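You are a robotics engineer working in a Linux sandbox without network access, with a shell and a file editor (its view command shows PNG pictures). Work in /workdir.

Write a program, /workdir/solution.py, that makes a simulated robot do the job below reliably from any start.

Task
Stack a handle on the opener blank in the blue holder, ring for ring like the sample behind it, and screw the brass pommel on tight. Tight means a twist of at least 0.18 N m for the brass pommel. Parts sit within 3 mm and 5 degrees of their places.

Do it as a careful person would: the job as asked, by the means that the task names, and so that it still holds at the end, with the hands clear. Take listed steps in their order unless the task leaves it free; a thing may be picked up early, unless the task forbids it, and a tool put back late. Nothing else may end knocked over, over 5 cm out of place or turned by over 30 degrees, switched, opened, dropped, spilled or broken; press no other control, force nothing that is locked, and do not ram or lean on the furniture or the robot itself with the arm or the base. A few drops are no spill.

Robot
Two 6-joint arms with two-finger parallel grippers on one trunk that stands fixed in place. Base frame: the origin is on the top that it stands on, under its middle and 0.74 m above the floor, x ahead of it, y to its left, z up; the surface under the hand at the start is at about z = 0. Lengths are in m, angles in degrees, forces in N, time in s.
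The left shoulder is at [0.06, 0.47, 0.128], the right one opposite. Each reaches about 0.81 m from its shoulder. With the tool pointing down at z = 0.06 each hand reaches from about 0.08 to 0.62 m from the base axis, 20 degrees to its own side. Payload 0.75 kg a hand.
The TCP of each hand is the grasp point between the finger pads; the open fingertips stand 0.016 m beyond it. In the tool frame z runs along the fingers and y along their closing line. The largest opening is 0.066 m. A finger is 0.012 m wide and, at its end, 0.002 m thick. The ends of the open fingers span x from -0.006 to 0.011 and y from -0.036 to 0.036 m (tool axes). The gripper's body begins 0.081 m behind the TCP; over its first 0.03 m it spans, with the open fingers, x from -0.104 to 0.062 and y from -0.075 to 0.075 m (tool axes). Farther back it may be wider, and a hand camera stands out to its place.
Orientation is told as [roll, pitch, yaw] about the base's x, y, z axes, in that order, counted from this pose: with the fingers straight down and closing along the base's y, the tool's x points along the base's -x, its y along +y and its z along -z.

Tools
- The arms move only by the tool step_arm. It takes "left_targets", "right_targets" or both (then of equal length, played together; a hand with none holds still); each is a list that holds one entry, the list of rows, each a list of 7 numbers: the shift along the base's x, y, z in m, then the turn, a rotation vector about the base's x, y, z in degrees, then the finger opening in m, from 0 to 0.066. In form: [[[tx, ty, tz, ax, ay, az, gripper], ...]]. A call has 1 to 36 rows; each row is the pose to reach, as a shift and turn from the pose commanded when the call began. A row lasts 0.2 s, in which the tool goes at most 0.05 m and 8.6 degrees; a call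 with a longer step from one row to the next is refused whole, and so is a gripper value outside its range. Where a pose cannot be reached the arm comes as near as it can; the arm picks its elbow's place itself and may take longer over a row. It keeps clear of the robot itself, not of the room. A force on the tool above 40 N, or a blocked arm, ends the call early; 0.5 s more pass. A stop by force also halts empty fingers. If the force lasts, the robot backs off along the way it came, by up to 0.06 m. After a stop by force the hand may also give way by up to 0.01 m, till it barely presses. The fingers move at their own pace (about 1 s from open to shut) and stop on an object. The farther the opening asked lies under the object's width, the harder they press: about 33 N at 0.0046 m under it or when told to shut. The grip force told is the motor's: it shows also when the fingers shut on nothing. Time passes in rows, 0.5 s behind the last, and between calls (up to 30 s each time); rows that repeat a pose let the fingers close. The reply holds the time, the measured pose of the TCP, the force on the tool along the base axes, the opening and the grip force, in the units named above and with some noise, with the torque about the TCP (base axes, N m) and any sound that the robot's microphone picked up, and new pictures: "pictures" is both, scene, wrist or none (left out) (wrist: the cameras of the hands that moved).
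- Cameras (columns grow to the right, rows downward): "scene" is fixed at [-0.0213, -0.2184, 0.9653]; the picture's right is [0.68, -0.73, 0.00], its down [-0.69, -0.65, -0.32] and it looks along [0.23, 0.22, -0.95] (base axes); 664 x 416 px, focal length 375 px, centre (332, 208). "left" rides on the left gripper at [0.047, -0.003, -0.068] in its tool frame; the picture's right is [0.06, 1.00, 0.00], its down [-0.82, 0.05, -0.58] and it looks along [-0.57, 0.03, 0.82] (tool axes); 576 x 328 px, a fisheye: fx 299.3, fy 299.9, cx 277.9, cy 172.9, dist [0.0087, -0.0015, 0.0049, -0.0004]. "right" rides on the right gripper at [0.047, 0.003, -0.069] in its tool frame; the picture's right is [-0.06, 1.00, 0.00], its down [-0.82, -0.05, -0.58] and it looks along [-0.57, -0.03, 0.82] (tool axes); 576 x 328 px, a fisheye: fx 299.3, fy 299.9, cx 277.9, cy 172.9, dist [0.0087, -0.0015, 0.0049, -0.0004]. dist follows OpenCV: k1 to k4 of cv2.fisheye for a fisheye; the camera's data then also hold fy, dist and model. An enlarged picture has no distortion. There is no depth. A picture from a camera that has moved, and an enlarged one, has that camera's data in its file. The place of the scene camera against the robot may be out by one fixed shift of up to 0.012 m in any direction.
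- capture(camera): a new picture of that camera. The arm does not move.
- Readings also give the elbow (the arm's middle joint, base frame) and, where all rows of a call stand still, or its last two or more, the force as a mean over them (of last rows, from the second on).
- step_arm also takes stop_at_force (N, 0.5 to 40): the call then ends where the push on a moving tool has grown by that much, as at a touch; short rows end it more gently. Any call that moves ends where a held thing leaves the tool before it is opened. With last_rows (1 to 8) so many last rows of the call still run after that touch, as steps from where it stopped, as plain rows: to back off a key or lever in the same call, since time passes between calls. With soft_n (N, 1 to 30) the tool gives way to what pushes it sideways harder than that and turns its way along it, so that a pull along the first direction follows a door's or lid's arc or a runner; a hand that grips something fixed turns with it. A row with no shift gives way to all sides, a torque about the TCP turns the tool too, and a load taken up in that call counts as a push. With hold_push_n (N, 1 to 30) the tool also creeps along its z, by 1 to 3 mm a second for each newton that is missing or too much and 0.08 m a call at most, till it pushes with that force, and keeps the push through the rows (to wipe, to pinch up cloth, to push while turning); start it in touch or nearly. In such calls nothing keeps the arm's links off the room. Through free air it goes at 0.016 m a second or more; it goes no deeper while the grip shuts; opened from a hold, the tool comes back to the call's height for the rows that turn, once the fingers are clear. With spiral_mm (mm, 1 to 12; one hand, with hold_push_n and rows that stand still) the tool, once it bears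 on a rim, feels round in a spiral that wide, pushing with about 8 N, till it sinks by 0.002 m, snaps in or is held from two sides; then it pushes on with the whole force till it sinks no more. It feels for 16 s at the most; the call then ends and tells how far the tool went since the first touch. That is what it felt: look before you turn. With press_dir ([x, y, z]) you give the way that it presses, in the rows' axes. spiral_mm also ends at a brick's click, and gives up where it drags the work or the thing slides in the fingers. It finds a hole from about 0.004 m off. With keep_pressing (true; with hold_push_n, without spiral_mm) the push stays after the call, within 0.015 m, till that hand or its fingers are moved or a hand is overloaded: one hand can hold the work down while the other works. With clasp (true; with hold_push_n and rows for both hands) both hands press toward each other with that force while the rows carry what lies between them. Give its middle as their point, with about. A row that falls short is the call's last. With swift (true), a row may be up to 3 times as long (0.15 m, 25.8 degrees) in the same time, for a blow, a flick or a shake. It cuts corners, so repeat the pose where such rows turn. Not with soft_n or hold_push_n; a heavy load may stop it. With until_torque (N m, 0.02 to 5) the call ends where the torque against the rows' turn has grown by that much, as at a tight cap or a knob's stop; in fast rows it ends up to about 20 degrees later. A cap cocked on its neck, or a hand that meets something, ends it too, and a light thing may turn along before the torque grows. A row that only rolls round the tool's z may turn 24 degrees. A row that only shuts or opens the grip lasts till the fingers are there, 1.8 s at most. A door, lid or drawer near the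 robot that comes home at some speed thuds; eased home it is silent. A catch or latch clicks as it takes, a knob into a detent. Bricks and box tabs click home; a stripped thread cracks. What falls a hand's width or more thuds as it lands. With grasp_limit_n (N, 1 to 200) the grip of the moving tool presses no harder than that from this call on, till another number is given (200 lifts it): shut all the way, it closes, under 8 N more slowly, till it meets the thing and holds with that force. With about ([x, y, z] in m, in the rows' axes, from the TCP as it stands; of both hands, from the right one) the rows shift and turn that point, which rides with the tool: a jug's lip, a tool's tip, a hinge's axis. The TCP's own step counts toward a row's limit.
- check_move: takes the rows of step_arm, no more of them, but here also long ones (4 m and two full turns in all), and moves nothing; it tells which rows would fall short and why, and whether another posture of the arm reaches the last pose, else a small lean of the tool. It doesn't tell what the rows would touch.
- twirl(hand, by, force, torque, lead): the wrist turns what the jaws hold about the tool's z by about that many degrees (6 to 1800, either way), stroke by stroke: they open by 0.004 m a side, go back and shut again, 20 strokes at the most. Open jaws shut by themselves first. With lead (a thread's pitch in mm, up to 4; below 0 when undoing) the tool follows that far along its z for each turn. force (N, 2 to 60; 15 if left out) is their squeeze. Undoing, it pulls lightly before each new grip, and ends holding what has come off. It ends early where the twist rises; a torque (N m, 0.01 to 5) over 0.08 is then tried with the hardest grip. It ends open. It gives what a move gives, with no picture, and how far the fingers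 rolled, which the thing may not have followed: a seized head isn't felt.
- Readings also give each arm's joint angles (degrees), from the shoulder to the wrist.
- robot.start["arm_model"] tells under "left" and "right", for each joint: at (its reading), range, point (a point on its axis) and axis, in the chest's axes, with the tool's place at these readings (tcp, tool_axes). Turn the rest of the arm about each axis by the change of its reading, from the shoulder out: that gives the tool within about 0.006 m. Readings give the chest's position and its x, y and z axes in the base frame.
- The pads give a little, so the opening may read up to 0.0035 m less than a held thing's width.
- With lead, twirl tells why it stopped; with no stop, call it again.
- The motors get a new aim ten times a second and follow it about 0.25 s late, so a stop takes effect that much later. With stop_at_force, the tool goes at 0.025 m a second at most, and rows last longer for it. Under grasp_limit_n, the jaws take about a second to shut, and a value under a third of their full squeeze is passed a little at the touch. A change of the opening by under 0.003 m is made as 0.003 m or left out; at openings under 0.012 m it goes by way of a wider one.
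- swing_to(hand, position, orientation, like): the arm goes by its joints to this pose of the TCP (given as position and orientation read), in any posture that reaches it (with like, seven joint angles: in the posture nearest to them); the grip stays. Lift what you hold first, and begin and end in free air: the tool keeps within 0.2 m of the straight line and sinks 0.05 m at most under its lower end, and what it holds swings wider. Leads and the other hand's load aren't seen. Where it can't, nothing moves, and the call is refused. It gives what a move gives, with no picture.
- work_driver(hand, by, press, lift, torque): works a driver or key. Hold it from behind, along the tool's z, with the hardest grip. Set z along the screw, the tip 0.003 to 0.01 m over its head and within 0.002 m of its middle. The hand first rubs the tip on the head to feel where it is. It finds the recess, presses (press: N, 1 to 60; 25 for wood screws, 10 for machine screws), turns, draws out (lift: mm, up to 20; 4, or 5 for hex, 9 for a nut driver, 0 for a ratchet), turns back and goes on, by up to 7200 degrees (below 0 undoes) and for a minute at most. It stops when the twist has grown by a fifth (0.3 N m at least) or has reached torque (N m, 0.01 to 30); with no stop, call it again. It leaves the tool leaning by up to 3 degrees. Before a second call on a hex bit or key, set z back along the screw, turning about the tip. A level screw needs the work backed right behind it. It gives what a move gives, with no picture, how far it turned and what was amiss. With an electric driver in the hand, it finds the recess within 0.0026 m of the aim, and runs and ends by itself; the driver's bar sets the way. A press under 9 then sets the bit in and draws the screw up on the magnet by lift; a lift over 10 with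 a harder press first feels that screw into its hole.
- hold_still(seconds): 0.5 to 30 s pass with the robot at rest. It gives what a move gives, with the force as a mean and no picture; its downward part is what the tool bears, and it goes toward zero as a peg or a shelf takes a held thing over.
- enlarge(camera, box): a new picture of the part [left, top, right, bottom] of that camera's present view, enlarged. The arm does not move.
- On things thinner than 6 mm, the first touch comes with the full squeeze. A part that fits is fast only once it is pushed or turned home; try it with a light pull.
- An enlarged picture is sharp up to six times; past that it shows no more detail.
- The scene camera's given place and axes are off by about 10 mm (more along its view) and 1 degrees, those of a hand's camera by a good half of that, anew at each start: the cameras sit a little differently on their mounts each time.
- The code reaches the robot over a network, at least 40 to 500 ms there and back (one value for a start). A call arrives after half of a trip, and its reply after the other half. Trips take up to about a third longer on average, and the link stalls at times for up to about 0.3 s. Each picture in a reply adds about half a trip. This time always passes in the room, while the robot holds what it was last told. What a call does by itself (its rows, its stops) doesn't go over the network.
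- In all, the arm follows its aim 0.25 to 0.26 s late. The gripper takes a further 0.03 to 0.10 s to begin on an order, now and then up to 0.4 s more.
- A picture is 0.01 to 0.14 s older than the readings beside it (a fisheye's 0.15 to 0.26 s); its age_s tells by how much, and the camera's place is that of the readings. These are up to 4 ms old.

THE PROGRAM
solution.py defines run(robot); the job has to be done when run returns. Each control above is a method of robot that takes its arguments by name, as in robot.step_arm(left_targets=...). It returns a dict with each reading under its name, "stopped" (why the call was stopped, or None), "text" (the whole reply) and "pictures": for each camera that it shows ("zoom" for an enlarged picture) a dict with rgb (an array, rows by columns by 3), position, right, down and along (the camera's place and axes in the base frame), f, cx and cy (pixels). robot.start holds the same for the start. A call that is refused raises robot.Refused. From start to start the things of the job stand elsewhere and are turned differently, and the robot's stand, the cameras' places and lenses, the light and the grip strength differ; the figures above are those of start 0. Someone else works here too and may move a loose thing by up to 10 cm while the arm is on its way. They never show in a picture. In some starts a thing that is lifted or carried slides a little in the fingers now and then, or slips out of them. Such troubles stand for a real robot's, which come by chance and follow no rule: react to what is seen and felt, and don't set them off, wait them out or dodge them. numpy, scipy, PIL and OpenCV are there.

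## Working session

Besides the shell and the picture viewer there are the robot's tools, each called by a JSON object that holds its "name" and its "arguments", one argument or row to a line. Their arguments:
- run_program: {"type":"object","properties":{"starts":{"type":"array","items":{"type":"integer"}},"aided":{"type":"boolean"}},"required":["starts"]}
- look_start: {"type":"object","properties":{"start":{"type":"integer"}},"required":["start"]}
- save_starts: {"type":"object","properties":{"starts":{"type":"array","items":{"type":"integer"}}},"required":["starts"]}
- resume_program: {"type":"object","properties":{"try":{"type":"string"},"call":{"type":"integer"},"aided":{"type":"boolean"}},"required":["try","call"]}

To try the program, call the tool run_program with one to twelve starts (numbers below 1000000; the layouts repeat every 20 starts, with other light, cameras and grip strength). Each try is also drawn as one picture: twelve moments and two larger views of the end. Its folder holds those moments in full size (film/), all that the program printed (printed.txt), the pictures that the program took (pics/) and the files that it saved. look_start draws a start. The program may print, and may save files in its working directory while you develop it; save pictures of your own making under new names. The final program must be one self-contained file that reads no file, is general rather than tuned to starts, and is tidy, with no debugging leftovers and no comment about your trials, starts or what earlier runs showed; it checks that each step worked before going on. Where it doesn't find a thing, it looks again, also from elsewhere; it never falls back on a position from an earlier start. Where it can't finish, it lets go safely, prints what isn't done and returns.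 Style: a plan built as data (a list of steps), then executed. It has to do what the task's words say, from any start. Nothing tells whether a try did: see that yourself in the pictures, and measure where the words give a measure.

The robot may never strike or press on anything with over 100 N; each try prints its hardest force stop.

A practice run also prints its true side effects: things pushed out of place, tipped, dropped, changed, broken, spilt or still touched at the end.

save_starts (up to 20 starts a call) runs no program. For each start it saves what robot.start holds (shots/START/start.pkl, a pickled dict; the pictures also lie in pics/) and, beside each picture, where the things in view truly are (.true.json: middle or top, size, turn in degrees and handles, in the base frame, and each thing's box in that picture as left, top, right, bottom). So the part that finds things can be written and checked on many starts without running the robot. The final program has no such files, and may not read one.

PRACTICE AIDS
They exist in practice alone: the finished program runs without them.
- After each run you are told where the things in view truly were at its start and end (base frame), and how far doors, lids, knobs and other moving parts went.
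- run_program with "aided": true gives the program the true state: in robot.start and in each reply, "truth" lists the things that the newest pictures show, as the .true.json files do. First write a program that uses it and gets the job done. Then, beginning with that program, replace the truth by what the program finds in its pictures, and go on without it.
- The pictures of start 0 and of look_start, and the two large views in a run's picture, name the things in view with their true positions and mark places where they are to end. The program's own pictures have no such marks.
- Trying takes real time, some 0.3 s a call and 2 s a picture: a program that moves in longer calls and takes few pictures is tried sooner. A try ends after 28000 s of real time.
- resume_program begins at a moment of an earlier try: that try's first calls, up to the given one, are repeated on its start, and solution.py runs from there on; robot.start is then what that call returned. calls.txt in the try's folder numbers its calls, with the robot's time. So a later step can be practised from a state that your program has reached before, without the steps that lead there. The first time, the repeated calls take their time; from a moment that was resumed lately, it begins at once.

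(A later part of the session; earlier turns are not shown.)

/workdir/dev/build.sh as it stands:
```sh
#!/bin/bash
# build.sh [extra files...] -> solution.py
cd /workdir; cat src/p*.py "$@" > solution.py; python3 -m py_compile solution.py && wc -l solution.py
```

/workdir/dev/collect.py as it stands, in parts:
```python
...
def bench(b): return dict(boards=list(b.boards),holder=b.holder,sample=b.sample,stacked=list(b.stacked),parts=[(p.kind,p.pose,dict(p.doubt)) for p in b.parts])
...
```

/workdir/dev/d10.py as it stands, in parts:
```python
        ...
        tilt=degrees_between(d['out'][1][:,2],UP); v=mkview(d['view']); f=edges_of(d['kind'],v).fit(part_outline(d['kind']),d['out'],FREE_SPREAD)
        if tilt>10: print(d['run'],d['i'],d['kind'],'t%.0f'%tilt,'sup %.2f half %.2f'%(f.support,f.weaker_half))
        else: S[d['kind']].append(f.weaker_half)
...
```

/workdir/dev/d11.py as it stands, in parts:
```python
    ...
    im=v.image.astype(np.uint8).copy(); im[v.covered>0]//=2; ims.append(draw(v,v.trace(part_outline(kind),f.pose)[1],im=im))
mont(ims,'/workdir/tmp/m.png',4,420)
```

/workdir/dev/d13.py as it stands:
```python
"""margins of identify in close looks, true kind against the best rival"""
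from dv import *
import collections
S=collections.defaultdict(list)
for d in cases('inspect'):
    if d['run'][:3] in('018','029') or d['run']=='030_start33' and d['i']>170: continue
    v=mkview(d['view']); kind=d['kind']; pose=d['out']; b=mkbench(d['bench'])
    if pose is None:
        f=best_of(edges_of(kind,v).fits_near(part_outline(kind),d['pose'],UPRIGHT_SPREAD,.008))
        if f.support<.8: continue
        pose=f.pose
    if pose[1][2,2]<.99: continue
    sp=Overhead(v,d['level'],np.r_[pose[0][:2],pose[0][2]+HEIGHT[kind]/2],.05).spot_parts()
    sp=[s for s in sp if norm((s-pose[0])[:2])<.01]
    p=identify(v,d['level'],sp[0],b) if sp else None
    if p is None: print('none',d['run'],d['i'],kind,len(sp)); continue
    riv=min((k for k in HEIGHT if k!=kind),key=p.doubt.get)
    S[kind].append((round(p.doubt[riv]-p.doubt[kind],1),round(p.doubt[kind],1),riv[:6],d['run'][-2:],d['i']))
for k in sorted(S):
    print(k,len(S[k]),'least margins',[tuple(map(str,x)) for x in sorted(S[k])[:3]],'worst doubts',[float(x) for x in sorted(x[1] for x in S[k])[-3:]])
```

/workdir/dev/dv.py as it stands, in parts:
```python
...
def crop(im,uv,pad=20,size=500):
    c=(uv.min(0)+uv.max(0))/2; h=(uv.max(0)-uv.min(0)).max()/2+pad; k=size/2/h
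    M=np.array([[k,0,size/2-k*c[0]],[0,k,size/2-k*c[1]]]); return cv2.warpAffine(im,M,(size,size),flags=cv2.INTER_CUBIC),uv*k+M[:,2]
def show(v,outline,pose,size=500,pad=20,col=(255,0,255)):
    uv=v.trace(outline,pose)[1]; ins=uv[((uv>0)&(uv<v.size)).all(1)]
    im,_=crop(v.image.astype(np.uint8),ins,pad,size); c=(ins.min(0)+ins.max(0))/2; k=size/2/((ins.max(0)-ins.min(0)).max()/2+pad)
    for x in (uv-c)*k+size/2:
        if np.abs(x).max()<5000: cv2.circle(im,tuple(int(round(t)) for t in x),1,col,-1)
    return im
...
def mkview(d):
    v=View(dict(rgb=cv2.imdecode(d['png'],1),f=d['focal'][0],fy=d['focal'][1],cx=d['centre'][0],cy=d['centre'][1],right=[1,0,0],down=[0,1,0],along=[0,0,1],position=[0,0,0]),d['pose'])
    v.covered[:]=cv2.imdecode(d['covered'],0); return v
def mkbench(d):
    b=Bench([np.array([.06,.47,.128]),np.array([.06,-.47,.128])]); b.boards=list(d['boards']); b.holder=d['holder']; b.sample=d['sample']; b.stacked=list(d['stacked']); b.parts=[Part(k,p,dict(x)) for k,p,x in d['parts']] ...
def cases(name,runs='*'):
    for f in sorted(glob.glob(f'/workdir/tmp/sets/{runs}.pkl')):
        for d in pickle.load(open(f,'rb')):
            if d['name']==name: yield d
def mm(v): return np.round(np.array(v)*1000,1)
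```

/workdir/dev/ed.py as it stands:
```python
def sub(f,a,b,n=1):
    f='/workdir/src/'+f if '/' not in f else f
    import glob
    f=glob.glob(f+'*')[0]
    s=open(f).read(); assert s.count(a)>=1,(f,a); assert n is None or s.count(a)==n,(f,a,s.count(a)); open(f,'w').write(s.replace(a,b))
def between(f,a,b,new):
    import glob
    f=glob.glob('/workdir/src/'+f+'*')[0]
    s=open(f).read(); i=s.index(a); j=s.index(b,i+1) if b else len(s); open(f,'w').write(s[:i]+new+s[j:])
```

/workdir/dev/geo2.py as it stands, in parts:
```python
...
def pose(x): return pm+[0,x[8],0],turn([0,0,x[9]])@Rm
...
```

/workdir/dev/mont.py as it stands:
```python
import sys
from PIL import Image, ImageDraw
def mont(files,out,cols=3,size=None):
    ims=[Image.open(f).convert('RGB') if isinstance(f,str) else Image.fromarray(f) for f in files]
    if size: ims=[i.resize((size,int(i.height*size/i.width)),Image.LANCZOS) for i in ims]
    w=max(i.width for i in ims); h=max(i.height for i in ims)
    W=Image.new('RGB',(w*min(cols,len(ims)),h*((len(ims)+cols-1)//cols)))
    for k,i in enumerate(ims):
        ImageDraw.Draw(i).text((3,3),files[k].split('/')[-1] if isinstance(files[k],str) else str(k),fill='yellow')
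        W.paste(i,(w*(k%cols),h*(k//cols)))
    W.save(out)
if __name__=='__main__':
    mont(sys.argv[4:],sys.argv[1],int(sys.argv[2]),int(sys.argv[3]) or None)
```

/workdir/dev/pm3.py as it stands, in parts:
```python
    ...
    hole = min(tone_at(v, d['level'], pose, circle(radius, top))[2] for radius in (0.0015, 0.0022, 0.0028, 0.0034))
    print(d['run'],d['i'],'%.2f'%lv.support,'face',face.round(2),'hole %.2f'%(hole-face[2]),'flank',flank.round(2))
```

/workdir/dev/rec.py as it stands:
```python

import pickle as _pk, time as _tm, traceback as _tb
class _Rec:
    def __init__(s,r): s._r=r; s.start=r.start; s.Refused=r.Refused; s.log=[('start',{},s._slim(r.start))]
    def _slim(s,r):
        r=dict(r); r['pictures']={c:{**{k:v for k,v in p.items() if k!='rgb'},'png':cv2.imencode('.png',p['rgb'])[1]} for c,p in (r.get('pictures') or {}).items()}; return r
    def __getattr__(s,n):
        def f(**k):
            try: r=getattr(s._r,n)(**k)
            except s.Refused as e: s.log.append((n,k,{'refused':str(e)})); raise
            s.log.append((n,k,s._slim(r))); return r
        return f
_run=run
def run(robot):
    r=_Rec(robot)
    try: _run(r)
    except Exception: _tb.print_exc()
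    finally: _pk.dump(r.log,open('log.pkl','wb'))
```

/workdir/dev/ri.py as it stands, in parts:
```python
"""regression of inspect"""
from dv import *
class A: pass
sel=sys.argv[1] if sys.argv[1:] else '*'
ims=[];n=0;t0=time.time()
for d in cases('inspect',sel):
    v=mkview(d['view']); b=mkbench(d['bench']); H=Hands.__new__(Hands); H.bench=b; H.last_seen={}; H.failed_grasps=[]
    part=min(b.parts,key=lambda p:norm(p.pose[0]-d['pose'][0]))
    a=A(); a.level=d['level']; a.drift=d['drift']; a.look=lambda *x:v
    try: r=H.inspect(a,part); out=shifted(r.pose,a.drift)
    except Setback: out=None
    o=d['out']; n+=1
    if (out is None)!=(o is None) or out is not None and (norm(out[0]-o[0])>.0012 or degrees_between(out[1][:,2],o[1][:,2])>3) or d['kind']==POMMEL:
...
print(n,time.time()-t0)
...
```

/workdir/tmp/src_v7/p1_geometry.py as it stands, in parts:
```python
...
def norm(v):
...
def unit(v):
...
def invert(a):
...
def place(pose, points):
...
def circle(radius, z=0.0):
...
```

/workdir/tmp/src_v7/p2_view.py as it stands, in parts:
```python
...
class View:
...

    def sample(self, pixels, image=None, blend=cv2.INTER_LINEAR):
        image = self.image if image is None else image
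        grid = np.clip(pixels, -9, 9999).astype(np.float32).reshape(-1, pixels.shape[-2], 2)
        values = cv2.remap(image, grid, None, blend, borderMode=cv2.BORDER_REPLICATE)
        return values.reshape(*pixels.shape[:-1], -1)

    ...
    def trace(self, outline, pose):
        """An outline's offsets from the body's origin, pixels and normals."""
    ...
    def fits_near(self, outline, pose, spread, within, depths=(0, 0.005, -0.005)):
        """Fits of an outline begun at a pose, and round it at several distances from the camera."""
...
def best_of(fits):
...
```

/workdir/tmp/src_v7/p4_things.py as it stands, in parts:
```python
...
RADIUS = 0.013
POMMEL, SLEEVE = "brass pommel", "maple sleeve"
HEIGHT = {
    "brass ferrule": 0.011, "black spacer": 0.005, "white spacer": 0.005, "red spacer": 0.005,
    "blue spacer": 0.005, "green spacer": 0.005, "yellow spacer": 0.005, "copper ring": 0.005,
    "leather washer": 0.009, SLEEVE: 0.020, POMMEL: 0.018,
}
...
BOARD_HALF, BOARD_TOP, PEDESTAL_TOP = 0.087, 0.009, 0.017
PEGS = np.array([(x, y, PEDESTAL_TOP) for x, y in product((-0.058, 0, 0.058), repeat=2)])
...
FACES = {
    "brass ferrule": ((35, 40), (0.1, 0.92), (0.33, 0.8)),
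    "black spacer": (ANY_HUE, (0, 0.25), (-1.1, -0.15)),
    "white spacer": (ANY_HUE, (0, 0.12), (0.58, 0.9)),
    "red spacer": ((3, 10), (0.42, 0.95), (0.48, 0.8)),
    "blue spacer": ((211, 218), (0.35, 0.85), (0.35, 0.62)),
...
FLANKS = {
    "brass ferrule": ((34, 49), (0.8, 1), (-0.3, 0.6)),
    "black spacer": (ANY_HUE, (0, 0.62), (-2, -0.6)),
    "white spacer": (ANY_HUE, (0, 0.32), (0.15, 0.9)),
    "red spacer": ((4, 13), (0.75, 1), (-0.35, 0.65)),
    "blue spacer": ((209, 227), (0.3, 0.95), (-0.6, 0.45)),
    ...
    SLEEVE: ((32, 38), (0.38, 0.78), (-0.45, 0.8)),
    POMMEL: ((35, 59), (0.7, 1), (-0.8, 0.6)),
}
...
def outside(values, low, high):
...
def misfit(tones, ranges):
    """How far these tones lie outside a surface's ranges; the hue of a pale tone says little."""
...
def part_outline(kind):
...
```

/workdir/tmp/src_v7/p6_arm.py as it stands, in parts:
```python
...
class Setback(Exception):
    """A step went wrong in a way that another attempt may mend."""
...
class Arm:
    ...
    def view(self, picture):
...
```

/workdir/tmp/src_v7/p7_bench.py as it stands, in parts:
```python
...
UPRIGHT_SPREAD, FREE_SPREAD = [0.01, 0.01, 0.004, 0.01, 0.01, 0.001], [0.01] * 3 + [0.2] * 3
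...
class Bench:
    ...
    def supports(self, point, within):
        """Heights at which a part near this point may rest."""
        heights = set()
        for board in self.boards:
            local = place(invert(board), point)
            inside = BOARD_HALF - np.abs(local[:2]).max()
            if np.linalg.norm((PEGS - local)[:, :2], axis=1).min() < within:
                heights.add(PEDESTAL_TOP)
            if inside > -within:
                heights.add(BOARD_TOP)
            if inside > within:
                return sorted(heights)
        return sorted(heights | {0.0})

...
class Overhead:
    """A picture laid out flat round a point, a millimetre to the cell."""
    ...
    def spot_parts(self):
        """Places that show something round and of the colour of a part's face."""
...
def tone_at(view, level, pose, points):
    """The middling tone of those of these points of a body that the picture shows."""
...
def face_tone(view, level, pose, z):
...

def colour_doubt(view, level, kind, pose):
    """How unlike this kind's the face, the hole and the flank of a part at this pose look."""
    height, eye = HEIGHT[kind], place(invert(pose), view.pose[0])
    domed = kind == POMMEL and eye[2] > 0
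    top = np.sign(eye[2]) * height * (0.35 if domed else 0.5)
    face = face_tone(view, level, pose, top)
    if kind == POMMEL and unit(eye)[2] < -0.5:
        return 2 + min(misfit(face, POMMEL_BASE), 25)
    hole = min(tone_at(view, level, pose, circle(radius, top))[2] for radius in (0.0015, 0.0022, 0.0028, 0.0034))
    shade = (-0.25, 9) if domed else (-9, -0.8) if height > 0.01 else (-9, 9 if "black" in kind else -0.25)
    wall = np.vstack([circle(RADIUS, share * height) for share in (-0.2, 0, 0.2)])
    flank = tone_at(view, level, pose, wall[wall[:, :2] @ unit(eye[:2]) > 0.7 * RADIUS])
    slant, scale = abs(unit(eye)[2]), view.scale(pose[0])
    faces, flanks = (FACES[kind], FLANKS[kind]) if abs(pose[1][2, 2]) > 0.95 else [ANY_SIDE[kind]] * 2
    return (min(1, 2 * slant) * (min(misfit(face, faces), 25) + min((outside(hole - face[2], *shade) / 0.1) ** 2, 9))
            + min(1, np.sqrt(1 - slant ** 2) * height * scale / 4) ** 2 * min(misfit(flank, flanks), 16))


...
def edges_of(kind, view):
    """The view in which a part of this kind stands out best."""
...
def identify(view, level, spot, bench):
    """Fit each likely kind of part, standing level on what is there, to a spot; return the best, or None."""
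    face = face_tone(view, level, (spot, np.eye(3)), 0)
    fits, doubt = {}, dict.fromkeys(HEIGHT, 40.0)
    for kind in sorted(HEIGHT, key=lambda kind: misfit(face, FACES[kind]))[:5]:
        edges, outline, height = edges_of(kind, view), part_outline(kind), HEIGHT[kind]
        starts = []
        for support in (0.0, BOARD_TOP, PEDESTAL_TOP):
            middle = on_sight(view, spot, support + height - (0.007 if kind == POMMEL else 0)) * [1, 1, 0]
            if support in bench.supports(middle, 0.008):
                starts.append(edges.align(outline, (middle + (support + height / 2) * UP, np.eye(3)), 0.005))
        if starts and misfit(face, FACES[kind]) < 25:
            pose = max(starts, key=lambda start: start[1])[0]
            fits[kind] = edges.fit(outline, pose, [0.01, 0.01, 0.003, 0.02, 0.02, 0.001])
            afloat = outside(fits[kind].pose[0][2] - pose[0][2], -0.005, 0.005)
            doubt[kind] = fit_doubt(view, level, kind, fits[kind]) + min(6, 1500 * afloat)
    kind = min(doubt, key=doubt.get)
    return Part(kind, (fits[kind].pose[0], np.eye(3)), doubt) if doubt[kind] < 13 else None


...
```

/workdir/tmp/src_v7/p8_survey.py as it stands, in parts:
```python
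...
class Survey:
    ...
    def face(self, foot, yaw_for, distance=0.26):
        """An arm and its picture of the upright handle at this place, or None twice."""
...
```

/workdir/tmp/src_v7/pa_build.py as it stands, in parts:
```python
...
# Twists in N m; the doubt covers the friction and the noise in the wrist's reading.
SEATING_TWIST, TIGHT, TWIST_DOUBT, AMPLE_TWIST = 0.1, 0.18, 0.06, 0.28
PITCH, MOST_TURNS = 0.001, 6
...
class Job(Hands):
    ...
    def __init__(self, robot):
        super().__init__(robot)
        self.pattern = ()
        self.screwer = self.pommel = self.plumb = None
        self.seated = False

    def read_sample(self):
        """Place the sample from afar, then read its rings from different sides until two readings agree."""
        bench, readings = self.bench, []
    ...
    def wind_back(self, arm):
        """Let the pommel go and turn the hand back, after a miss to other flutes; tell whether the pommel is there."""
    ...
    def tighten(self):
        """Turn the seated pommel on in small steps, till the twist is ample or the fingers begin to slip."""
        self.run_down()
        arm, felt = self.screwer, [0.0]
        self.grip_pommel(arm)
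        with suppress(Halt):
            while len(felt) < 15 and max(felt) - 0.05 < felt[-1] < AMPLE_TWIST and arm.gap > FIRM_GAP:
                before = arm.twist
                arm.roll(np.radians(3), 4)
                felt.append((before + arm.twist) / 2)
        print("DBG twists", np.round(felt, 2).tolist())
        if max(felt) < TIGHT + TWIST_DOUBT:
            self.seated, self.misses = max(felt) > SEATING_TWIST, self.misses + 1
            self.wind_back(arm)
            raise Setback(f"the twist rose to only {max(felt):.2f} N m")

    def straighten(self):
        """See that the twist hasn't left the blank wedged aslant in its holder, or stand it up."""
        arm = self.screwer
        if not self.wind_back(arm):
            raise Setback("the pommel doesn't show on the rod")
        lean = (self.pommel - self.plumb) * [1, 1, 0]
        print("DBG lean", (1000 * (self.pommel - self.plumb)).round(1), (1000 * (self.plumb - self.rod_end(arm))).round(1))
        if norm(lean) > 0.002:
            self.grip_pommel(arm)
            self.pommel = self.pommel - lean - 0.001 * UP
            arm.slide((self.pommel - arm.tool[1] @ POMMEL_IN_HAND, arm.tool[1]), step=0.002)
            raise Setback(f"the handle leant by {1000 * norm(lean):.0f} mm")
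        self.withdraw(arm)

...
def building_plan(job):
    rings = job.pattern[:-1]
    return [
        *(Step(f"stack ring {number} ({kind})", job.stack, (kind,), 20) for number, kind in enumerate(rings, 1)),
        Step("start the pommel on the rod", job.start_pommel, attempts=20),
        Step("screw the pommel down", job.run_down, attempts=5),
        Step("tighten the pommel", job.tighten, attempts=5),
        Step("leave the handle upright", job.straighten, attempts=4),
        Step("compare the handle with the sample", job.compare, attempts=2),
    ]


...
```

```bash
cd /workdir/dev; cat > d14.py <<'EOF'
from dv import *
want={('026_start20',197),('026_start27',284),('026_start34',57),('026_start34',108),('028_start25',224),('028_start28',47),('030_start51',152),('031_start36',162),('031_start36',168),('031_start36',185),('031_start36',158),('028_start28',143),('026_start34',164),('031_start70',194),('031_start70',270),('031_start53',135)}
ims=[]
for d in cases('inspect'):
    if (d['run'],d['i']) not in want: continue
    v=mkview(d['view']); kind=d['kind']; pose=d['out']; level=d['level']
    f=best_of(edges_of(kind,v).fits_near(part_outline(kind),pose or d['pose'],UPRIGHT_SPREAD,.008)); pose=f.pose
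    height, eye = HEIGHT[kind], place(invert(pose), v.pose[0])
    wall = np.vstack([circle(RADIUS, share * height) for share in (-0.2, 0, 0.2)])
    flank = tone_at(v, level, pose, wall[wall[:, :2] @ unit(eye[:2]) > 0.7 * RADIUS])
    top=height*(.35 if kind==POMMEL else .5); face=face_tone(v,level,pose,top)
    hole = min(tone_at(v, level, pose, circle(radius, top))[2] for radius in (0.0015, 0.0022, 0.0028, 0.0034))
    print(len(ims),d['run'],d['i'],kind,'sup %.2f'%f.support,'face',face.round(2),'%.1f'%misfit(face,FACES[kind]),'flank',flank.round(2),'%.1f'%misfit(flank,FLANKS[kind]),'hole %.2f'%(hole-face[2]),'cd %.1f'%colour_doubt(v,level,kind,pose))
    uv=v.trace(part_outline(kind),pose)[1]; ims.append(crop(v.image.astype(np.uint8),uv,60,250)[0])
mont(ims,'/workdir/tmp/m.png',6)
EOF
python3 d14.py
```

```text
0 026_start20 197 leather washer sup 0.82 face [23.85  0.77 -0.36] 6.7 flank [22.31  0.76 -0.8 ] 0.0 hole -1.72 cd 6.7
1 026_start27 284 brass pommel sup 0.74 face [41.27  0.73  0.43] 0.0 flank [57.91  0.5  -0.41] 16.0 hole 0.19 cd 16.0
2 026_start34 57 red spacer sup 0.91 face [7.29 0.76 0.58] 0.0 flank [ 9.69  0.94 -0.3 ] 0.0 hole -0.94 cd 0.0
3 026_start34 108 leather washer sup 0.83 face [23.81  0.81 -0.35] 7.2 flank [22.43  0.82 -0.85] 0.0 hole -1.27 cd 7.2
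4 026_start34 164 maple sleeve sup 0.90 face [32.83  0.51  0.55] 4.6 flank [36.19  0.75 -0.19] 0.0 hole -1.09 cd 4.6
5 028_start25 224 leather washer sup 0.86 face [23.48  0.81 -0.39] 9.0 flank [22.98  0.77 -0.53] 0.0 hole -1.34 cd 9.0
6 028_start28 47 black spacer sup 0.92 face [215.16   0.05  -0.1 ] 0.2 flank [33.91  0.52 -1.41] 0.0 hole -1.31 cd 0.2
7 028_start28 143 copper ring sup 0.92 face [22.63  0.1   0.75] 0.1 flank [27.19  0.97  0.31] 1.0 hole -0.63 cd 1.2
8 030_start51 152 copper ring sup 0.88 face [27.28  0.94  0.08] 14.6 flank [26.64  0.97  0.12] 0.9 hole -0.35 cd 15.6
9 031_start36 158 maple sleeve sup 0.88 face [36.27  0.61  0.3 ] 22.4 flank [37.99  0.68 -0.43] 0.0 hole -1.47 cd 22.4
10 031_start36 162 maple sleeve sup 0.88 face [36.03  0.6   0.2 ] 26.8 flank [38.33  0.7  -0.54] 0.8 hole -1.54 cd 25.8
11 031_start36 168 maple sleeve sup 0.87 face [35.09  0.55  0.32] 12.7 flank [39.07  0.72 -0.64] 3.8 hole -1.35 cd 16.6
12 031_start36 185 copper ring sup 0.85 face [27.41  0.92  0.13] 11.1 flank [24.44  0.96 -0.08] 5.7 hole -0.58 cd 16.8
13 031_start53 135 copper ring sup 0.87 face [19.27  0.31  1.01] 2.4 flank [24.71  0.97  0.52] 0.8 hole -0.82 cd 3.2
14 031_start70 194 leather washer sup 0.93 face [14.81  0.42 -0.01] 3.5 flank [17.75  0.74 -1.43] 12.7 hole -2.99 cd 16.2
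15 031_start70 270 blue spacer sup 0.95 face [218.67   0.47   0.46] 0.0 flank [218.97   0.56  -0.98] 14.1 hole -1.62 cd 14.2
```

View /workdir/tmp/m.png

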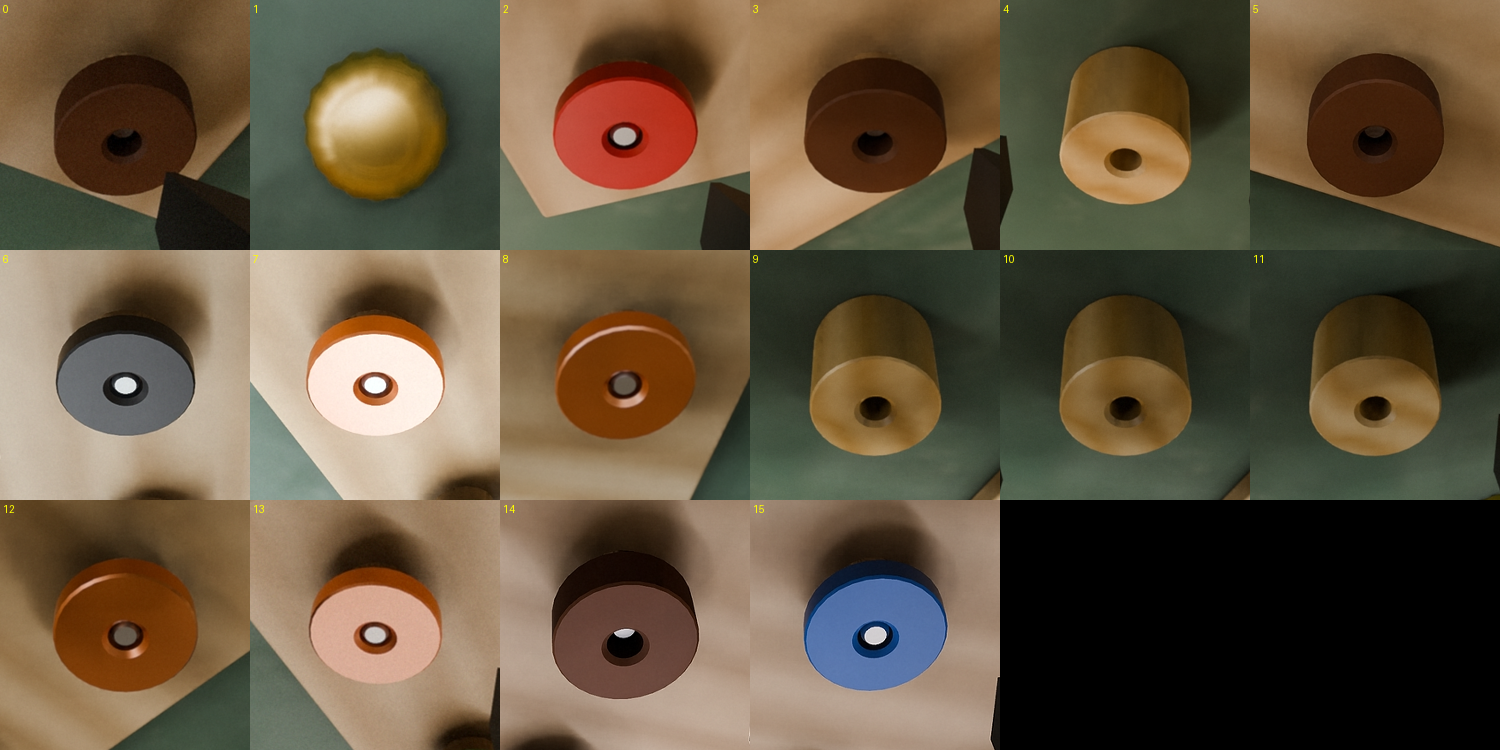

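```bash
cd /workdir/dev; python3 - <<'EOF'
from ed import *
sub('p4','''    POMMEL: ((35, 59), (0.7, 1), (-0.8, 0.6)),''','''    POMMEL: ((35, 59), (0.55, 1), (-0.8, 0.6)),''')
sub('p7','''            if np.linalg.norm((PEGS - local)[:, :2], axis=1).min() < within:
                heights.add(PEDESTAL_TOP)
            if inside > -within:
                heights.add(BOARD_TOP)
''','''            from_peg = np.linalg.norm((PEGS - local)[:, :2], axis=1).min()
            if from_peg < RADIUS:
                heights.add(PEDESTAL_TOP)
            if inside > -within and from_peg > 0.009:
                heights.add(BOARD_TOP)
''')
sub('p7','''def colour_doubt(view, level, kind, pose):''','''def lit_misfit(view, point, tone, ranges):
    """The misfit of a tone seen at a point; a hand close by may shade it, which darkens and deepens it."""
    shadows = (0, 0.3, 0.6) if norm(point - view.pose[0]) < 0.2 else (0,)
    return min(misfit(tone + [0, -0.3 * shadow, shadow], ranges) + 7 * shadow for shadow in shadows)


def colour_doubt(view, level, kind, pose):''')
sub('p7','''    return (min(1, 2 * slant) * (min(misfit(face, faces), 25) + min((outside(hole - face[2], *shade) / 0.1) ** 2, 9))
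            + min(1, np.sqrt(1 - slant ** 2) * height * scale / 4) ** 2 * min(misfit(flank, flanks), 16))''',
'''    of_face = min(lit_misfit(view, pose[0], face, faces), 25) + min((outside(hole - face[2], *shade) / 0.1) ** 2, 9)
    of_flank = min(lit_misfit(view, pose[0], flank, flanks), 16)
    return min(1, 2 * slant) * of_face + min(1, np.sqrt(1 - slant ** 2) * height * scale / 4) ** 2 * of_flank''')
sub('p7','''    fits, doubt = {}, dict.fromkeys(HEIGHT, 40.0)
    for kind in sorted(HEIGHT, key=lambda kind: misfit(face, FACES[kind]))[:5]:''','''    unlike = {kind: lit_misfit(view, spot, face, FACES[kind]) for kind in HEIGHT}
    fits, doubt = {}, dict.fromkeys(HEIGHT, 40.0)
    for kind in sorted(HEIGHT, key=unlike.get)[:5]:''')
sub('p7','''        if starts and misfit(face, FACES[kind]) < 25:''','''        if starts and unlike[kind] < 25:''')
EOF
export OMP_NUM_THREADS=1; (python3 d13.py > ../tmp/a.txt &  python3 ri.py > ../tmp/b.txt; wait); cat ../tmp/a.txt ../tmp/b.txt
```

```text
black spacer 51 least margins [('13.2', '8.9', 'brass ', '53', '44'), ('15.8', '4.0', 'white ', '22', '46'), ('18.5', '6.6', 'brass ', '55', '44')] worst doubts [6.5, 6.6, 8.9]
blue spacer 24 least margins [('21.1', '-1.3', 'white ', '55', '248'), ('21.4', '-2.8', 'white ', '28', '259'), ('22.4', '-1.4', 'white ', '50', '250')] worst doubts [-1.0, -0.9, -0.3]
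brass ferrule 26 least margins [('3.3', '4.9', 'brass ', '20', '25'), ('7.7', '-1.8', 'brass ', '36', '27'), ('7.8', '-2.6', 'brass ', '34', '24')] worst doubts [-0.8, -0.6, 4.9]
brass pommel 23 least margins [('7.6', '5.2', 'yellow', '53', '294'), ('7.8', '1.9', 'yellow', '24', '273'), ('8.5', '2.2', 'yellow', '22', '280')] worst doubts [5.1, 5.2, 6.0]
copper ring 50 least margins [('3.3', '0.7', 'leathe', '50', '142'), ('3.4', '-0.4', 'leathe', '70', '140'), ('4.5', '-1.8', 'leathe', '26', '132')] worst doubts [2.6, 3.4, 4.7]
leather washer 102 least margins [('-32.8', '40.0', 'maple ', '24', '108'), ('5.2', '-2.0', 'copper', '24', '196'), ('5.4', '4.6', 'maple ', '55', '191')] worst doubts [8.3, 8.7, 40.0]
maple sleeve 32 least margins [('3.5', '4.2', 'brass ', '34', '164'), ('6.3', '-1.2', 'brass ', '25', '167'), ('6.5', '3.8', 'brass ', '36', '158')] worst doubts [4.2, 4.4, 4.5]
red spacer 27 least margins [('24.8', '-1.6', 'copper', '33', '64'), ('27.3', '12.7', 'brass ', '20', '58'), ('27.6', '12.4', 'brass ', '20', '60')] worst doubts [3.7, 12.4, 12.7]
white spacer 52 least margins [('14.9', '0.1', 'copper', '22', '84'), ('15.9', '1.3', 'copper', '50', '88'), ('16.0', '-1.7', 'copper', '25', '243')] worst doubts [1.1, 1.3, 1.3]
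0 018_start1 306 brass pommel old [  70.7 -185.4   27.6] t0 new [  70.8 -184.7   26.2] t0
1 018_start1 318 brass pommel old [202.8  -1.8  16.2] t8 new [202.5  -1.4  16.5] t0
2 018_start3 264 brass pommel old [ 257.5 -383.1    9.9] t0 new [ 257.6 -382.8    8.9] t0
3 026_start20 267 brass pommel old [ 153.  -232.6   21.4] t15 new [ 153.5 -231.6   19.1] t17
4 026_start20 269 brass pommel old [ 152.7 -232.6   22.4] t23 new [ 153.4 -232.    21.3] t24
5 026_start24 141 maple sleeve old None new [466.6 155.5  13.9] t0
6 026_start24 273 brass pommel old [ 306.  -262.5   17.7] t0 new [ 306.2 -262.2   16.4] t0
7 026_start24 285 brass pommel old None new None
8 026_start24 291 brass pommel old [175.4  59.8   7.9] t8 new [174.7  61.6  10.7] t0
9 026_start27 256 brass pommel old [ 240.7 -228.9    9. ] t0 new [ 240.4 -228.1    6.7] t0
10 026_start27 268 brass pommel old [138.6  -6.3   4.5] t24 new [137.8  -0.7  15.1] t0
11 026_start27 270 brass pommel old [143.7  -4.3   2.3] t36 new [138.   -0.4  15.4] t0
12 026_start27 276 brass pommel old [139.    2.4  14.9] t62 new [137.9  -0.9  15.4] t0
13 026_start27 278 brass pommel old [139.4  -3.9  10.6] t16 new [137.6  -0.4  14.8] t0
14 026_start27 280 brass pommel old [141.4  -3.    6.6] t28 new [137.6  -0.1  15.5] t0
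15 026_start27 282 brass pommel old [139.2  -3.9  10.8] t11 new [137.9  -0.6  15. ] t0
16 026_start27 284 brass pommel old [137.9  -0.3  14. ] t0 new [138.1  -0.5  12.4] t0
17 026_start27 286 brass pommel old [138.6  -5.9   5.5] t23 new [138.3  -0.9  15. ] t0
18 026_start27 292 brass pommel old None new None
19 026_start27 298 brass pommel old [137.7  -0.5  15.5] t0 new [137.7  -0.9  14.6] t0
20 026_start34 145 maple sleeve old [162.1 152.7  29. ] t43 new None
21 026_start34 149 maple sleeve old [179.9 149.3  13.4] t90 new None
22 026_start34 154 maple sleeve old [ 149.2 -102.    10. ] t87 new None
23 026_start34 156 maple sleeve old [282.7 -66.4  26.8] t86 new None
24 026_start34 302 brass pommel old [ 237.  -138.6   23.9] t19 new [ 237.4 -138.    21.9] t24
25 026_start34 304 brass pommel old [ 237.2 -138.7   24. ] t19 new [ 237.5 -138.1   22.3] t25
26 026_start34 316 brass pommel old [122.5  -0.7  10.8] t0 new [120.3   2.   16.3] t0
27 028_start22 280 brass pommel old [ 163.8 -253.8   16.9] t0 new [ 163.8 -253.8   16.9] t0
28 028_start22 282 brass pommel old [ 163.5 -254.    17.3] t0 new [ 163.5 -254.    17.3] t0
29 028_start25 157 maple sleeve old None new [312.  -15.8  10.1] t0
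30 028_start25 161 maple sleeve old None new [311.9 -15.6   9.6] t0
31 028_start25 298 brass pommel old [ 268.1 -185.3   17.3] t0 new [ 268.1 -185.3   17.3] t0
32 028_start25 300 brass pommel old [ 267.5 -185.2   17.3] t0 new [ 267.5 -185.2   17.3] t0
33 028_start26 301 brass pommel old [ 155.8 -191.3   18.9] t19 new [ 155.8 -191.3   18.9] t19
34 028_start26 303 brass pommel old [ 155.8 -191.9   19.9] t25 new [ 155.8 -191.9   19.9] t25
35 028_start28 293 brass pommel old [ 262.1 -293.7    9.7] t0 new [ 262.1 -293.7    9.7] t0
36 028_start28 296 brass pommel old [ 263.4 -294.8    9.1] t0 new [ 263.4 -294.8    9.1] t0
37 029_start32 242 copper ring old [306.  -59.7   0.6] t47 new [300.  -75.5  18.5] t47
38 029_start32 478 brass pommel old [ 308.5 -162.8   17. ] t0 new [ 308.5 -162.8   17. ] t0
39 029_start32 480 brass pommel old [ 308.2 -162.8   17.3] t0 new [ 308.2 -162.8   17.3] t0
40 029_start32 493 brass pommel old [ 310.3 -162.4   17.7] t0 new [ 310.3 -162.4   17.7] t0
41 029_start32 495 brass pommel old [ 311.6 -163.1   18.1] t0 new [ 311.6 -163.1   18.1] t0
42 029_start32 506 brass pommel old [233.6 -31.8   7.8] t36 new [230.5 -27.4  12.2] t180
43 029_start32 508 brass pommel old None new [231.  -27.   12.2] t180
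44 029_start32 514 brass pommel old [230.9 -27.6  16.4] t0 new [230.1 -27.2  12.2] t180
45 029_start32 516 brass pommel old None new [232.  -25.5  16.4] t180
46 029_start32 522 brass pommel old None new [232.  -25.6  16.4] t180
47 029_start32 528 brass pommel old [231.  -27.4  16.9] t0 new [228.5 -27.6  16.4] t180
48 029_start32 531 brass pommel old None new [232.8 -26.7  16.9] t180
49 029_start32 539 brass pommel old [230.1 -27.   15.7] t0 new [233.1 -26.4  16.9] t180
50 029_start32 541 brass pommel old [231.1 -27.4  17.6] t0 new [232.5 -28.1  15.7] t180
51 029_start32 569 brass pommel old [200.2  99.1  16.9] t0 new [198.9 101.8  17.6] t180
52 029_start32 571 brass pommel old [199.4  97.5  13.6] t0 new [200.2 101.2  16.9] t180
53 029_start32 597 brass pommel old [201.9  92.3  16.7] t0 new [201.3  93.5  13.6] t180
54 029_start32 599 brass pommel old None new [203.3  94.2  16.7] t180
55 030_start33 283 white spacer old [143.4 180.5  25.6] t88 new None
56 030_start33 286 white spacer old [137.2 192.8  27.8] t69 new None
57 030_start33 289 white spacer old [134.1 187.2  29. ] t89 new None
58 030_start33 292 white spacer old [149.  191.3  38.9] t68 new None
59 030_start33 303 white spacer old [138.4 184.2  22. ] t89 new None
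60 030_start33 321 white spacer old [ 64.5 228.5  37.5] t85 new None
61 030_start33 382 white spacer old [ 83.  257.7  33.1] t76 new None
62 030_start33 520 white spacer old [123.8 194.9  25.8] t90 new None
63 030_start33 532 white spacer old [127.2 191.9  23.4] t90 new None
64 030_start33 577 white spacer old [148.6 183.1  24. ] t71 new None
65 030_start33 594 white spacer old [ 82.3 259.9  26.2] t77 new None
66 030_start50 287 brass pommel old [ 81.2 324.4   9.7] t30 new [ 81.4 326.1  14.2] t30
67 030_start50 289 brass pommel old [ 81.6 325.9   9.9] t27 new [ 82.2 326.5  13.8] t27
68 030_start50 291 brass pommel old [ 81.1 326.7  11.2] t22 new [ 81.  326.3  13.1] t22
69 030_start51 298 brass pommel old [ 366.5 -239.7   25. ] t0 new [ 366.5 -239.7   25. ] t0
70 030_start51 300 brass pommel old [ 366.  -239.2   24.1] t0 new [ 366.  -239.2   24.1] t0
71 031_start36 158 maple sleeve old None new [ 181.4 -313.1    9.7] t0
72 031_start36 162 maple sleeve old None new [ 181.7 -313.1   10. ] t0
73 031_start36 295 brass pommel old [ 257.8 -298.8    9.4] t0 new [ 257.8 -298.8    9.4] t0
74 031_start36 297 brass pommel old [ 257.7 -298.6    9. ] t0 new [ 257.7 -298.6    9. ] t0
75 031_start53 280 brass pommel old [ 237.  -253.1    9.9] t0 new [ 237.  -253.1    9.9] t0
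76 031_start53 282 brass pommel old [ 237.5 -252.4    9.3] t0 new [ 237.5 -252.4    9.3] t0
77 031_start53 294 brass pommel old [295.5   8.   16. ] t0 new [295.5   8.   16. ] t0
78 031_start53 296 brass pommel old [295.3   7.9  16.2] t0 new [295.3   7.9  16.2] t0
79 031_start55 282 brass pommel old [ 227.5 -308.1    9.5] t0 new [ 227.5 -308.1    9.5] t0
80 031_start55 284 brass pommel old [ 227.9 -307.8    9.3] t0 new [ 227.9 -307.8    9.3] t0
81 031_start70 310 brass pommel old [ 82.1 327.   12.6] t13 new [ 82.1 327.   12.6] t13
82 031_start70 312 brass pommel old [ 81.8 328.1  14.2] t23 new [ 81.8 328.1  14.2] t23
83 031_start70 314 brass pommel old [ 81.5 328.4  14.9] t28 new [ 81.5 328.4  14.9] t28
84 031_start70 325 brass pommel old [252.8 267.8  10.7] t0 new [252.8 267.8  10.7] t0
85 031_start70 327 brass pommel old [252.9 267.3  10.5] t0 new [252.9 267.3  10.5] t0
577 124.24864101409912
```

```bash
cd /workdir/dev; cat > d15.py <<'EOF'
from dv import *
ims=[]
for run,i in (('026_start24',108),('026_start20',58),('026_start20',25)):
  for d in cases('inspect',run):
    if d['i']!=i: continue
    v=mkview(d['view']); kind=d['kind']; pose=d['out']; level=d['level']; b=mkbench(d['bench'])
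    sp=Overhead(v,level,np.r_[pose[0][:2],pose[0][2]+HEIGHT[kind]/2],.05).spot_parts()
    print(mm(pose[0]),[mm(s) for s in sp], d['drift'])
    for s in sp:
        p=identify(v,level,s,b); print(face_tone(v,level,(s,np.eye(3)),0), p and (p.kind,mm(p.pose[0]),{k:round(float(x),1) for k,x in p.doubt.items() if x<40}))
        if p: ims.append(show(v,part_outline(p.kind),p.pose,400,150))
mont(ims,'/workdir/tmp/m.png',4)
EOF
python3 d15.py
```

```text
[383.9 261.7  24.5] [array([383.9, 261.7,  29. ]), array([380.9, 299.7,  29. ]), array([397.9, 280.7,  29. ])] [0.     0.     0.0024]
[24.0019  0.631   0.102 ] ('maple sleeve', array([384. , 261.4,  18.8]), {'brass ferrule': 33.1, 'copper ring': 19.1, 'maple sleeve': 7.2})
[34.9746  0.33    0.6235] None
[34.6242  0.595   0.1669] None
[384.3 107.7  23.1] [array([383.3, 107.7,  25.6])] [0.0057 0.0129 0.003 ]
[8.7558 0.963  0.5553] ('red spacer', array([387.2, 104.8,  19.1]), {'red spacer': 12.7})
[400.5 187.9  25.5] [array([399.5, 187.9,  31. ])] [0. 0. 0.]
[38.965   0.9448  0.437 ] ('brass ferrule', array([400.5, 187.9,  25.4]), {'brass ferrule': 4.9, 'yellow spacer': 22.0, 'brass pommel': 8.2})
```

View /workdir/tmp/m.png

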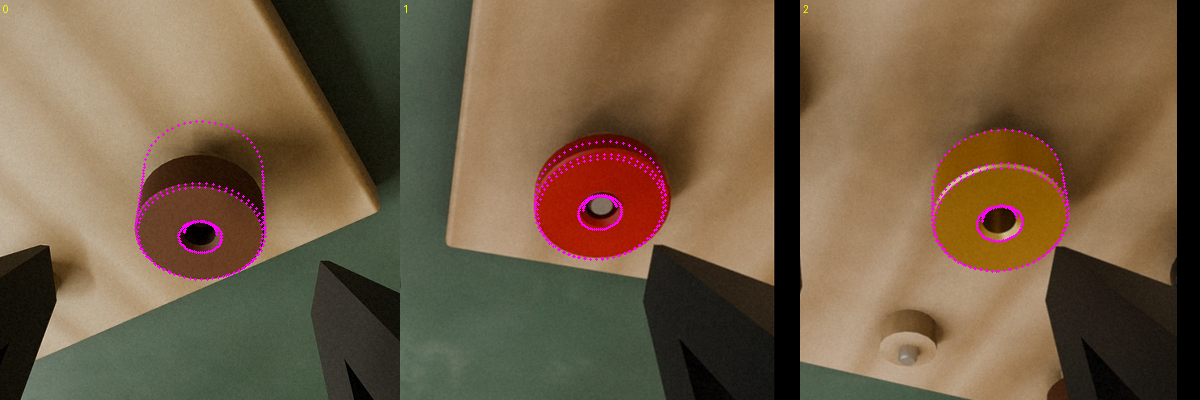

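```bash
cd /workdir/dev; python3 - <<'EOF'
from ed import *
sub('p7','''            if from_peg < RADIUS:
                heights.add(PEDESTAL_TOP)
            if inside > -within and from_peg > 0.009:
''','''            if from_peg < 0.007 + within:
                heights.add(PEDESTAL_TOP)
            if inside > -within and from_peg > 0.015 - within:
''')
sub('p7','''        """Heights at which a part near this point may rest."""''','''        """Heights at which a part may rest whose place is this point, give or take so much."""''')
sub('p7','''    shadows = (0, 0.3, 0.6) if norm(point - view.pose[0]) < 0.2 else (0,)''','''    shadows = (0, 0.3, 0.6) if view.is_close_to(point) else (0,)''')
sub('p7','''            if support in bench.supports(middle, 0.008):''','''            if support in bench.supports(middle, 0.016 if view.is_close_to(spot) else 0.008):''')
sub('p2','''    def sample(self, pixels, image=None''','''    def is_close_to(self, point):
        return norm(point - self.pose[0]) < 0.2

    def sample(self, pixels, image=None''')
sub('pa','''SEATING_TWIST, TIGHT, TWIST_DOUBT, AMPLE_TWIST = 0.1, 0.18, 0.06, 0.28''','''SEATING_TWIST, TIGHT, TWIST_DOUBT, AMPLE_TWIST = 0.1, 0.18, 0.06, 0.28''')
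between('pa','''        print("DBG twists"''','''    def straighten''','''        print("DBG twists", np.round(felt, 2).tolist())
        self.twists.append(max(felt))
        spare = 0.02 if len(self.twists) < 3 else 0
        if max(self.twists) < TIGHT + TWIST_DOUBT + spare:
            self.seated, self.misses = max(felt) > SEATING_TWIST, self.misses + 1
            self.wind_back(arm)
            raise Setback(f"the twist rose to only {max(felt):.2f} N m")

''')
sub('pa','''        self.seated = False

    def read_sample''','''        self.seated = False
        self.twists = []

    def read_sample''')
sub('pa','''job.tighten, attempts=5)''','''job.tighten, attempts=8)''')
EOF
export OMP_NUM_THREADS=1; (python3 d13.py > ../tmp/a.txt; python3 pt.py note '03*' >> ../tmp/a.txt ) &  python3 ri.py > ../tmp/b2.txt; wait; cat ../tmp/a.txt; diff <(cut -d' ' -f2- ../tmp/b.txt) <(cut -d' ' -f2- ../tmp/b2.txt)
```

```text
black spacer 51 least margins [('15.8', '4.0', 'white ', '22', '46'), ('18.3', '2.6', 'maple ', '53', '44'), ('20.4', '0.2', 'brass ', '34', '287')] worst doubts [2.6, 2.6, 4.0]
blue spacer 24 least margins [('21.1', '-1.3', 'white ', '55', '248'), ('21.4', '-2.8', 'white ', '28', '259'), ('22.4', '-1.4', 'white ', '50', '250')] worst doubts [-1.0, -0.9, -0.3]
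brass ferrule 26 least margins [('5.8', '-1.5', 'maple ', '55', '24'), ('7.2', '-2.9', 'maple ', '28', '26'), ('7.2', '-2.9', 'maple ', '50', '29')] worst doubts [-1.2, -0.8, -0.6]
brass pommel 23 least margins [('7.6', '5.2', 'yellow', '53', '294'), ('7.8', '1.9', 'yellow', '24', '273'), ('8.5', '2.2', 'yellow', '22', '280')] worst doubts [5.1, 5.2, 6.0]
copper ring 50 least margins [('3.3', '0.7', 'leathe', '50', '142'), ('3.4', '-0.4', 'leathe', '70', '140'), ('4.8', '-1.8', 'leathe', '26', '132')] worst doubts [2.6, 3.4, 4.7]
leather washer 102 least margins [('5.2', '-2.0', 'copper', '24', '196'), ('6.5', '-2.0', 'copper', '24', '88'), ('7.2', '0.3', 'maple ', '22', '191')] worst doubts [2.6, 3.6, 3.8]
maple sleeve 32 least margins [('3.5', '4.2', 'brass ', '34', '164'), ('5.7', '0.9', 'brass ', '20', '146'), ('6.3', '-1.2', 'brass ', '25', '167')] worst doubts [4.2, 4.4, 4.5]
red spacer 27 least margins [('24.8', '-1.6', 'copper', '33', '64'), ('27.7', '-2.3', 'copper', '55', '59'), ('28.3', '-3.2', 'copper', '28', '65')] worst doubts [-1.1, -0.9, 1.5]
white spacer 52 least margins [('13.0', '0.1', 'maple ', '22', '84'), ('14.1', '-1.7', 'maple ', '20', '77'), ('14.3', '0.3', 'maple ', '70', '254')] worst doubts [1.1, 1.3, 1.3]
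33 8 None g [1.01 0.9  0.97] s 0.92 gam 0.99 8 [('copper ring', 'red spacer'), ('brass ferrule', 'copper ring')]
33 19 None g [1.02 1.   0.97] s 1.02 gam 1.00 8 [(None, 'brass pommel')]
33 180 None g [0.94 0.86 0.95] s 1.07 gam 1.02 3 [('maple sleeve', []), (None, 'white spacer')]
33 190 None g [0.98 0.97 1.  ] s 0.92 gam 1.04 3 [('black spacer', [])]
33 211 None g [1.05 0.98 1.06] s 1.05 gam 1.03 3 [('maple sleeve', []), (None, 'white spacer')]
33 222 None g [0.95 1.01 0.97] s 1.00 gam 1.04 3 [('maple sleeve', []), (None, 'white spacer')]
33 242 None g [1.01 1.01 0.92] s 1.08 gam 1.01 0 [(None, 'yellow spacer')]
33 255 None g [1.04 1.04 1.08] s 0.93 gam 0.99 2 [('maple sleeve', []), (None, 'white spacer')]
33 403 None g [1.16 1.17 1.12] s 1.06 gam 0.97 5 [('copper ring', 'white spacer')]
33 421 None g [1.17 1.15 1.19] s 1.00 gam 0.99 3 [('maple sleeve', []), (None, 'white spacer')]
33 429 None g [0.94 0.96 0.92] s 0.95 gam 0.96 3 [('leather washer', [])]
33 505 None g [0.92 0.98 0.93] s 0.92 gam 1.04 3 [('maple sleeve', []), (None, 'white spacer')]
33 566 None g [1.06 1.11 1.01] s 0.94 gam 0.95 3 [('maple sleeve', []), (None, 'white spacer')]
33 582 None g [0.92 0.92 0.94] s 1.02 gam 1.05 3 [('leather washer', [])]
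35 5 None g [0.93 0.94 0.98] s 0.94 gam 1.03 9 [('copper ring', 'white spacer')]
50 6 None g [1.   0.94 1.  ] s 1.06 gam 1.06 8 [('yellow spacer', 'copper ring')]
50 13 None g [0.99 0.98 0.95] s 0.98 gam 0.99 8 [('green spacer', [])]
51 24 None g [1.01 1.05 0.99] s 0.95 gam 0.95 9 [('black spacer', []), ('maple sleeve', []), ('copper ring', []), (None, 'white spacer')]
36 18 None g [0.92 0.93 0.95] s 1.03 gam 0.98 7 [('yellow spacer', 'brass pommel')]
53 10 None g [0.97 0.96 0.96] s 0.91 gam 0.98 7 [('brass pommel', 'brass ferrule')]
55 6 None g [0.94 0.94 0.94] s 0.94 gam 0.94 9 [('copper ring', 'white spacer'), (None, 'black spacer')]
70 7 None g [0.83 0.82 0.82] s 1.03 gam 1.05 10 [('blue spacer', [])]
70 215 None g [1.08 1.08 1.13] s 0.92 gam 1.00 3 [('blue spacer', [])]
70 230 None g [0.99 1.01 0.94] s 0.95 gam 0.96 2 [('green spacer', [])]
note 103 Counter({"('maple sleeve', [])": 8, "(None, 'white spacer')": 8, "('copper ring', 'white spacer')": 3, "('black spacer', [])": 2, "('leather washer', [])": 2, "('green spacer', [])": 2, "('blue spacer', [])": 2, "('copper ring', 'red spacer')": 1, "('brass ferrule', 'copper ring')": 1, "(None, 'brass pommel')": 1, "(None, 'yellow spacer')": 1, "('yellow spacer', 'copper ring')": 1, "('copper ring', [])": 1, "('yellow spacer', 'brass pommel')": 1, "('brass pommel', 'brass ferrule')": 1, "(None, 'black spacer')": 1})
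34c34
< 028_start26 301 brass pommel old [ 155.8 -191.3   18.9] t19 new [ 155.8 -191.3   18.9] t19
---
> 028_start26 301 brass pommel old [ 155.8 -191.3   18.9] t19 new [ 155.8 -191.3   19. ] t19
87c87
< 124.24864101409912
---
> 143.04015612602234
```

```bash
cd /workdir; dev/build.sh dev/rec.py; cp -r src tmp/src_v8
```

```text
2226 solution.py
```

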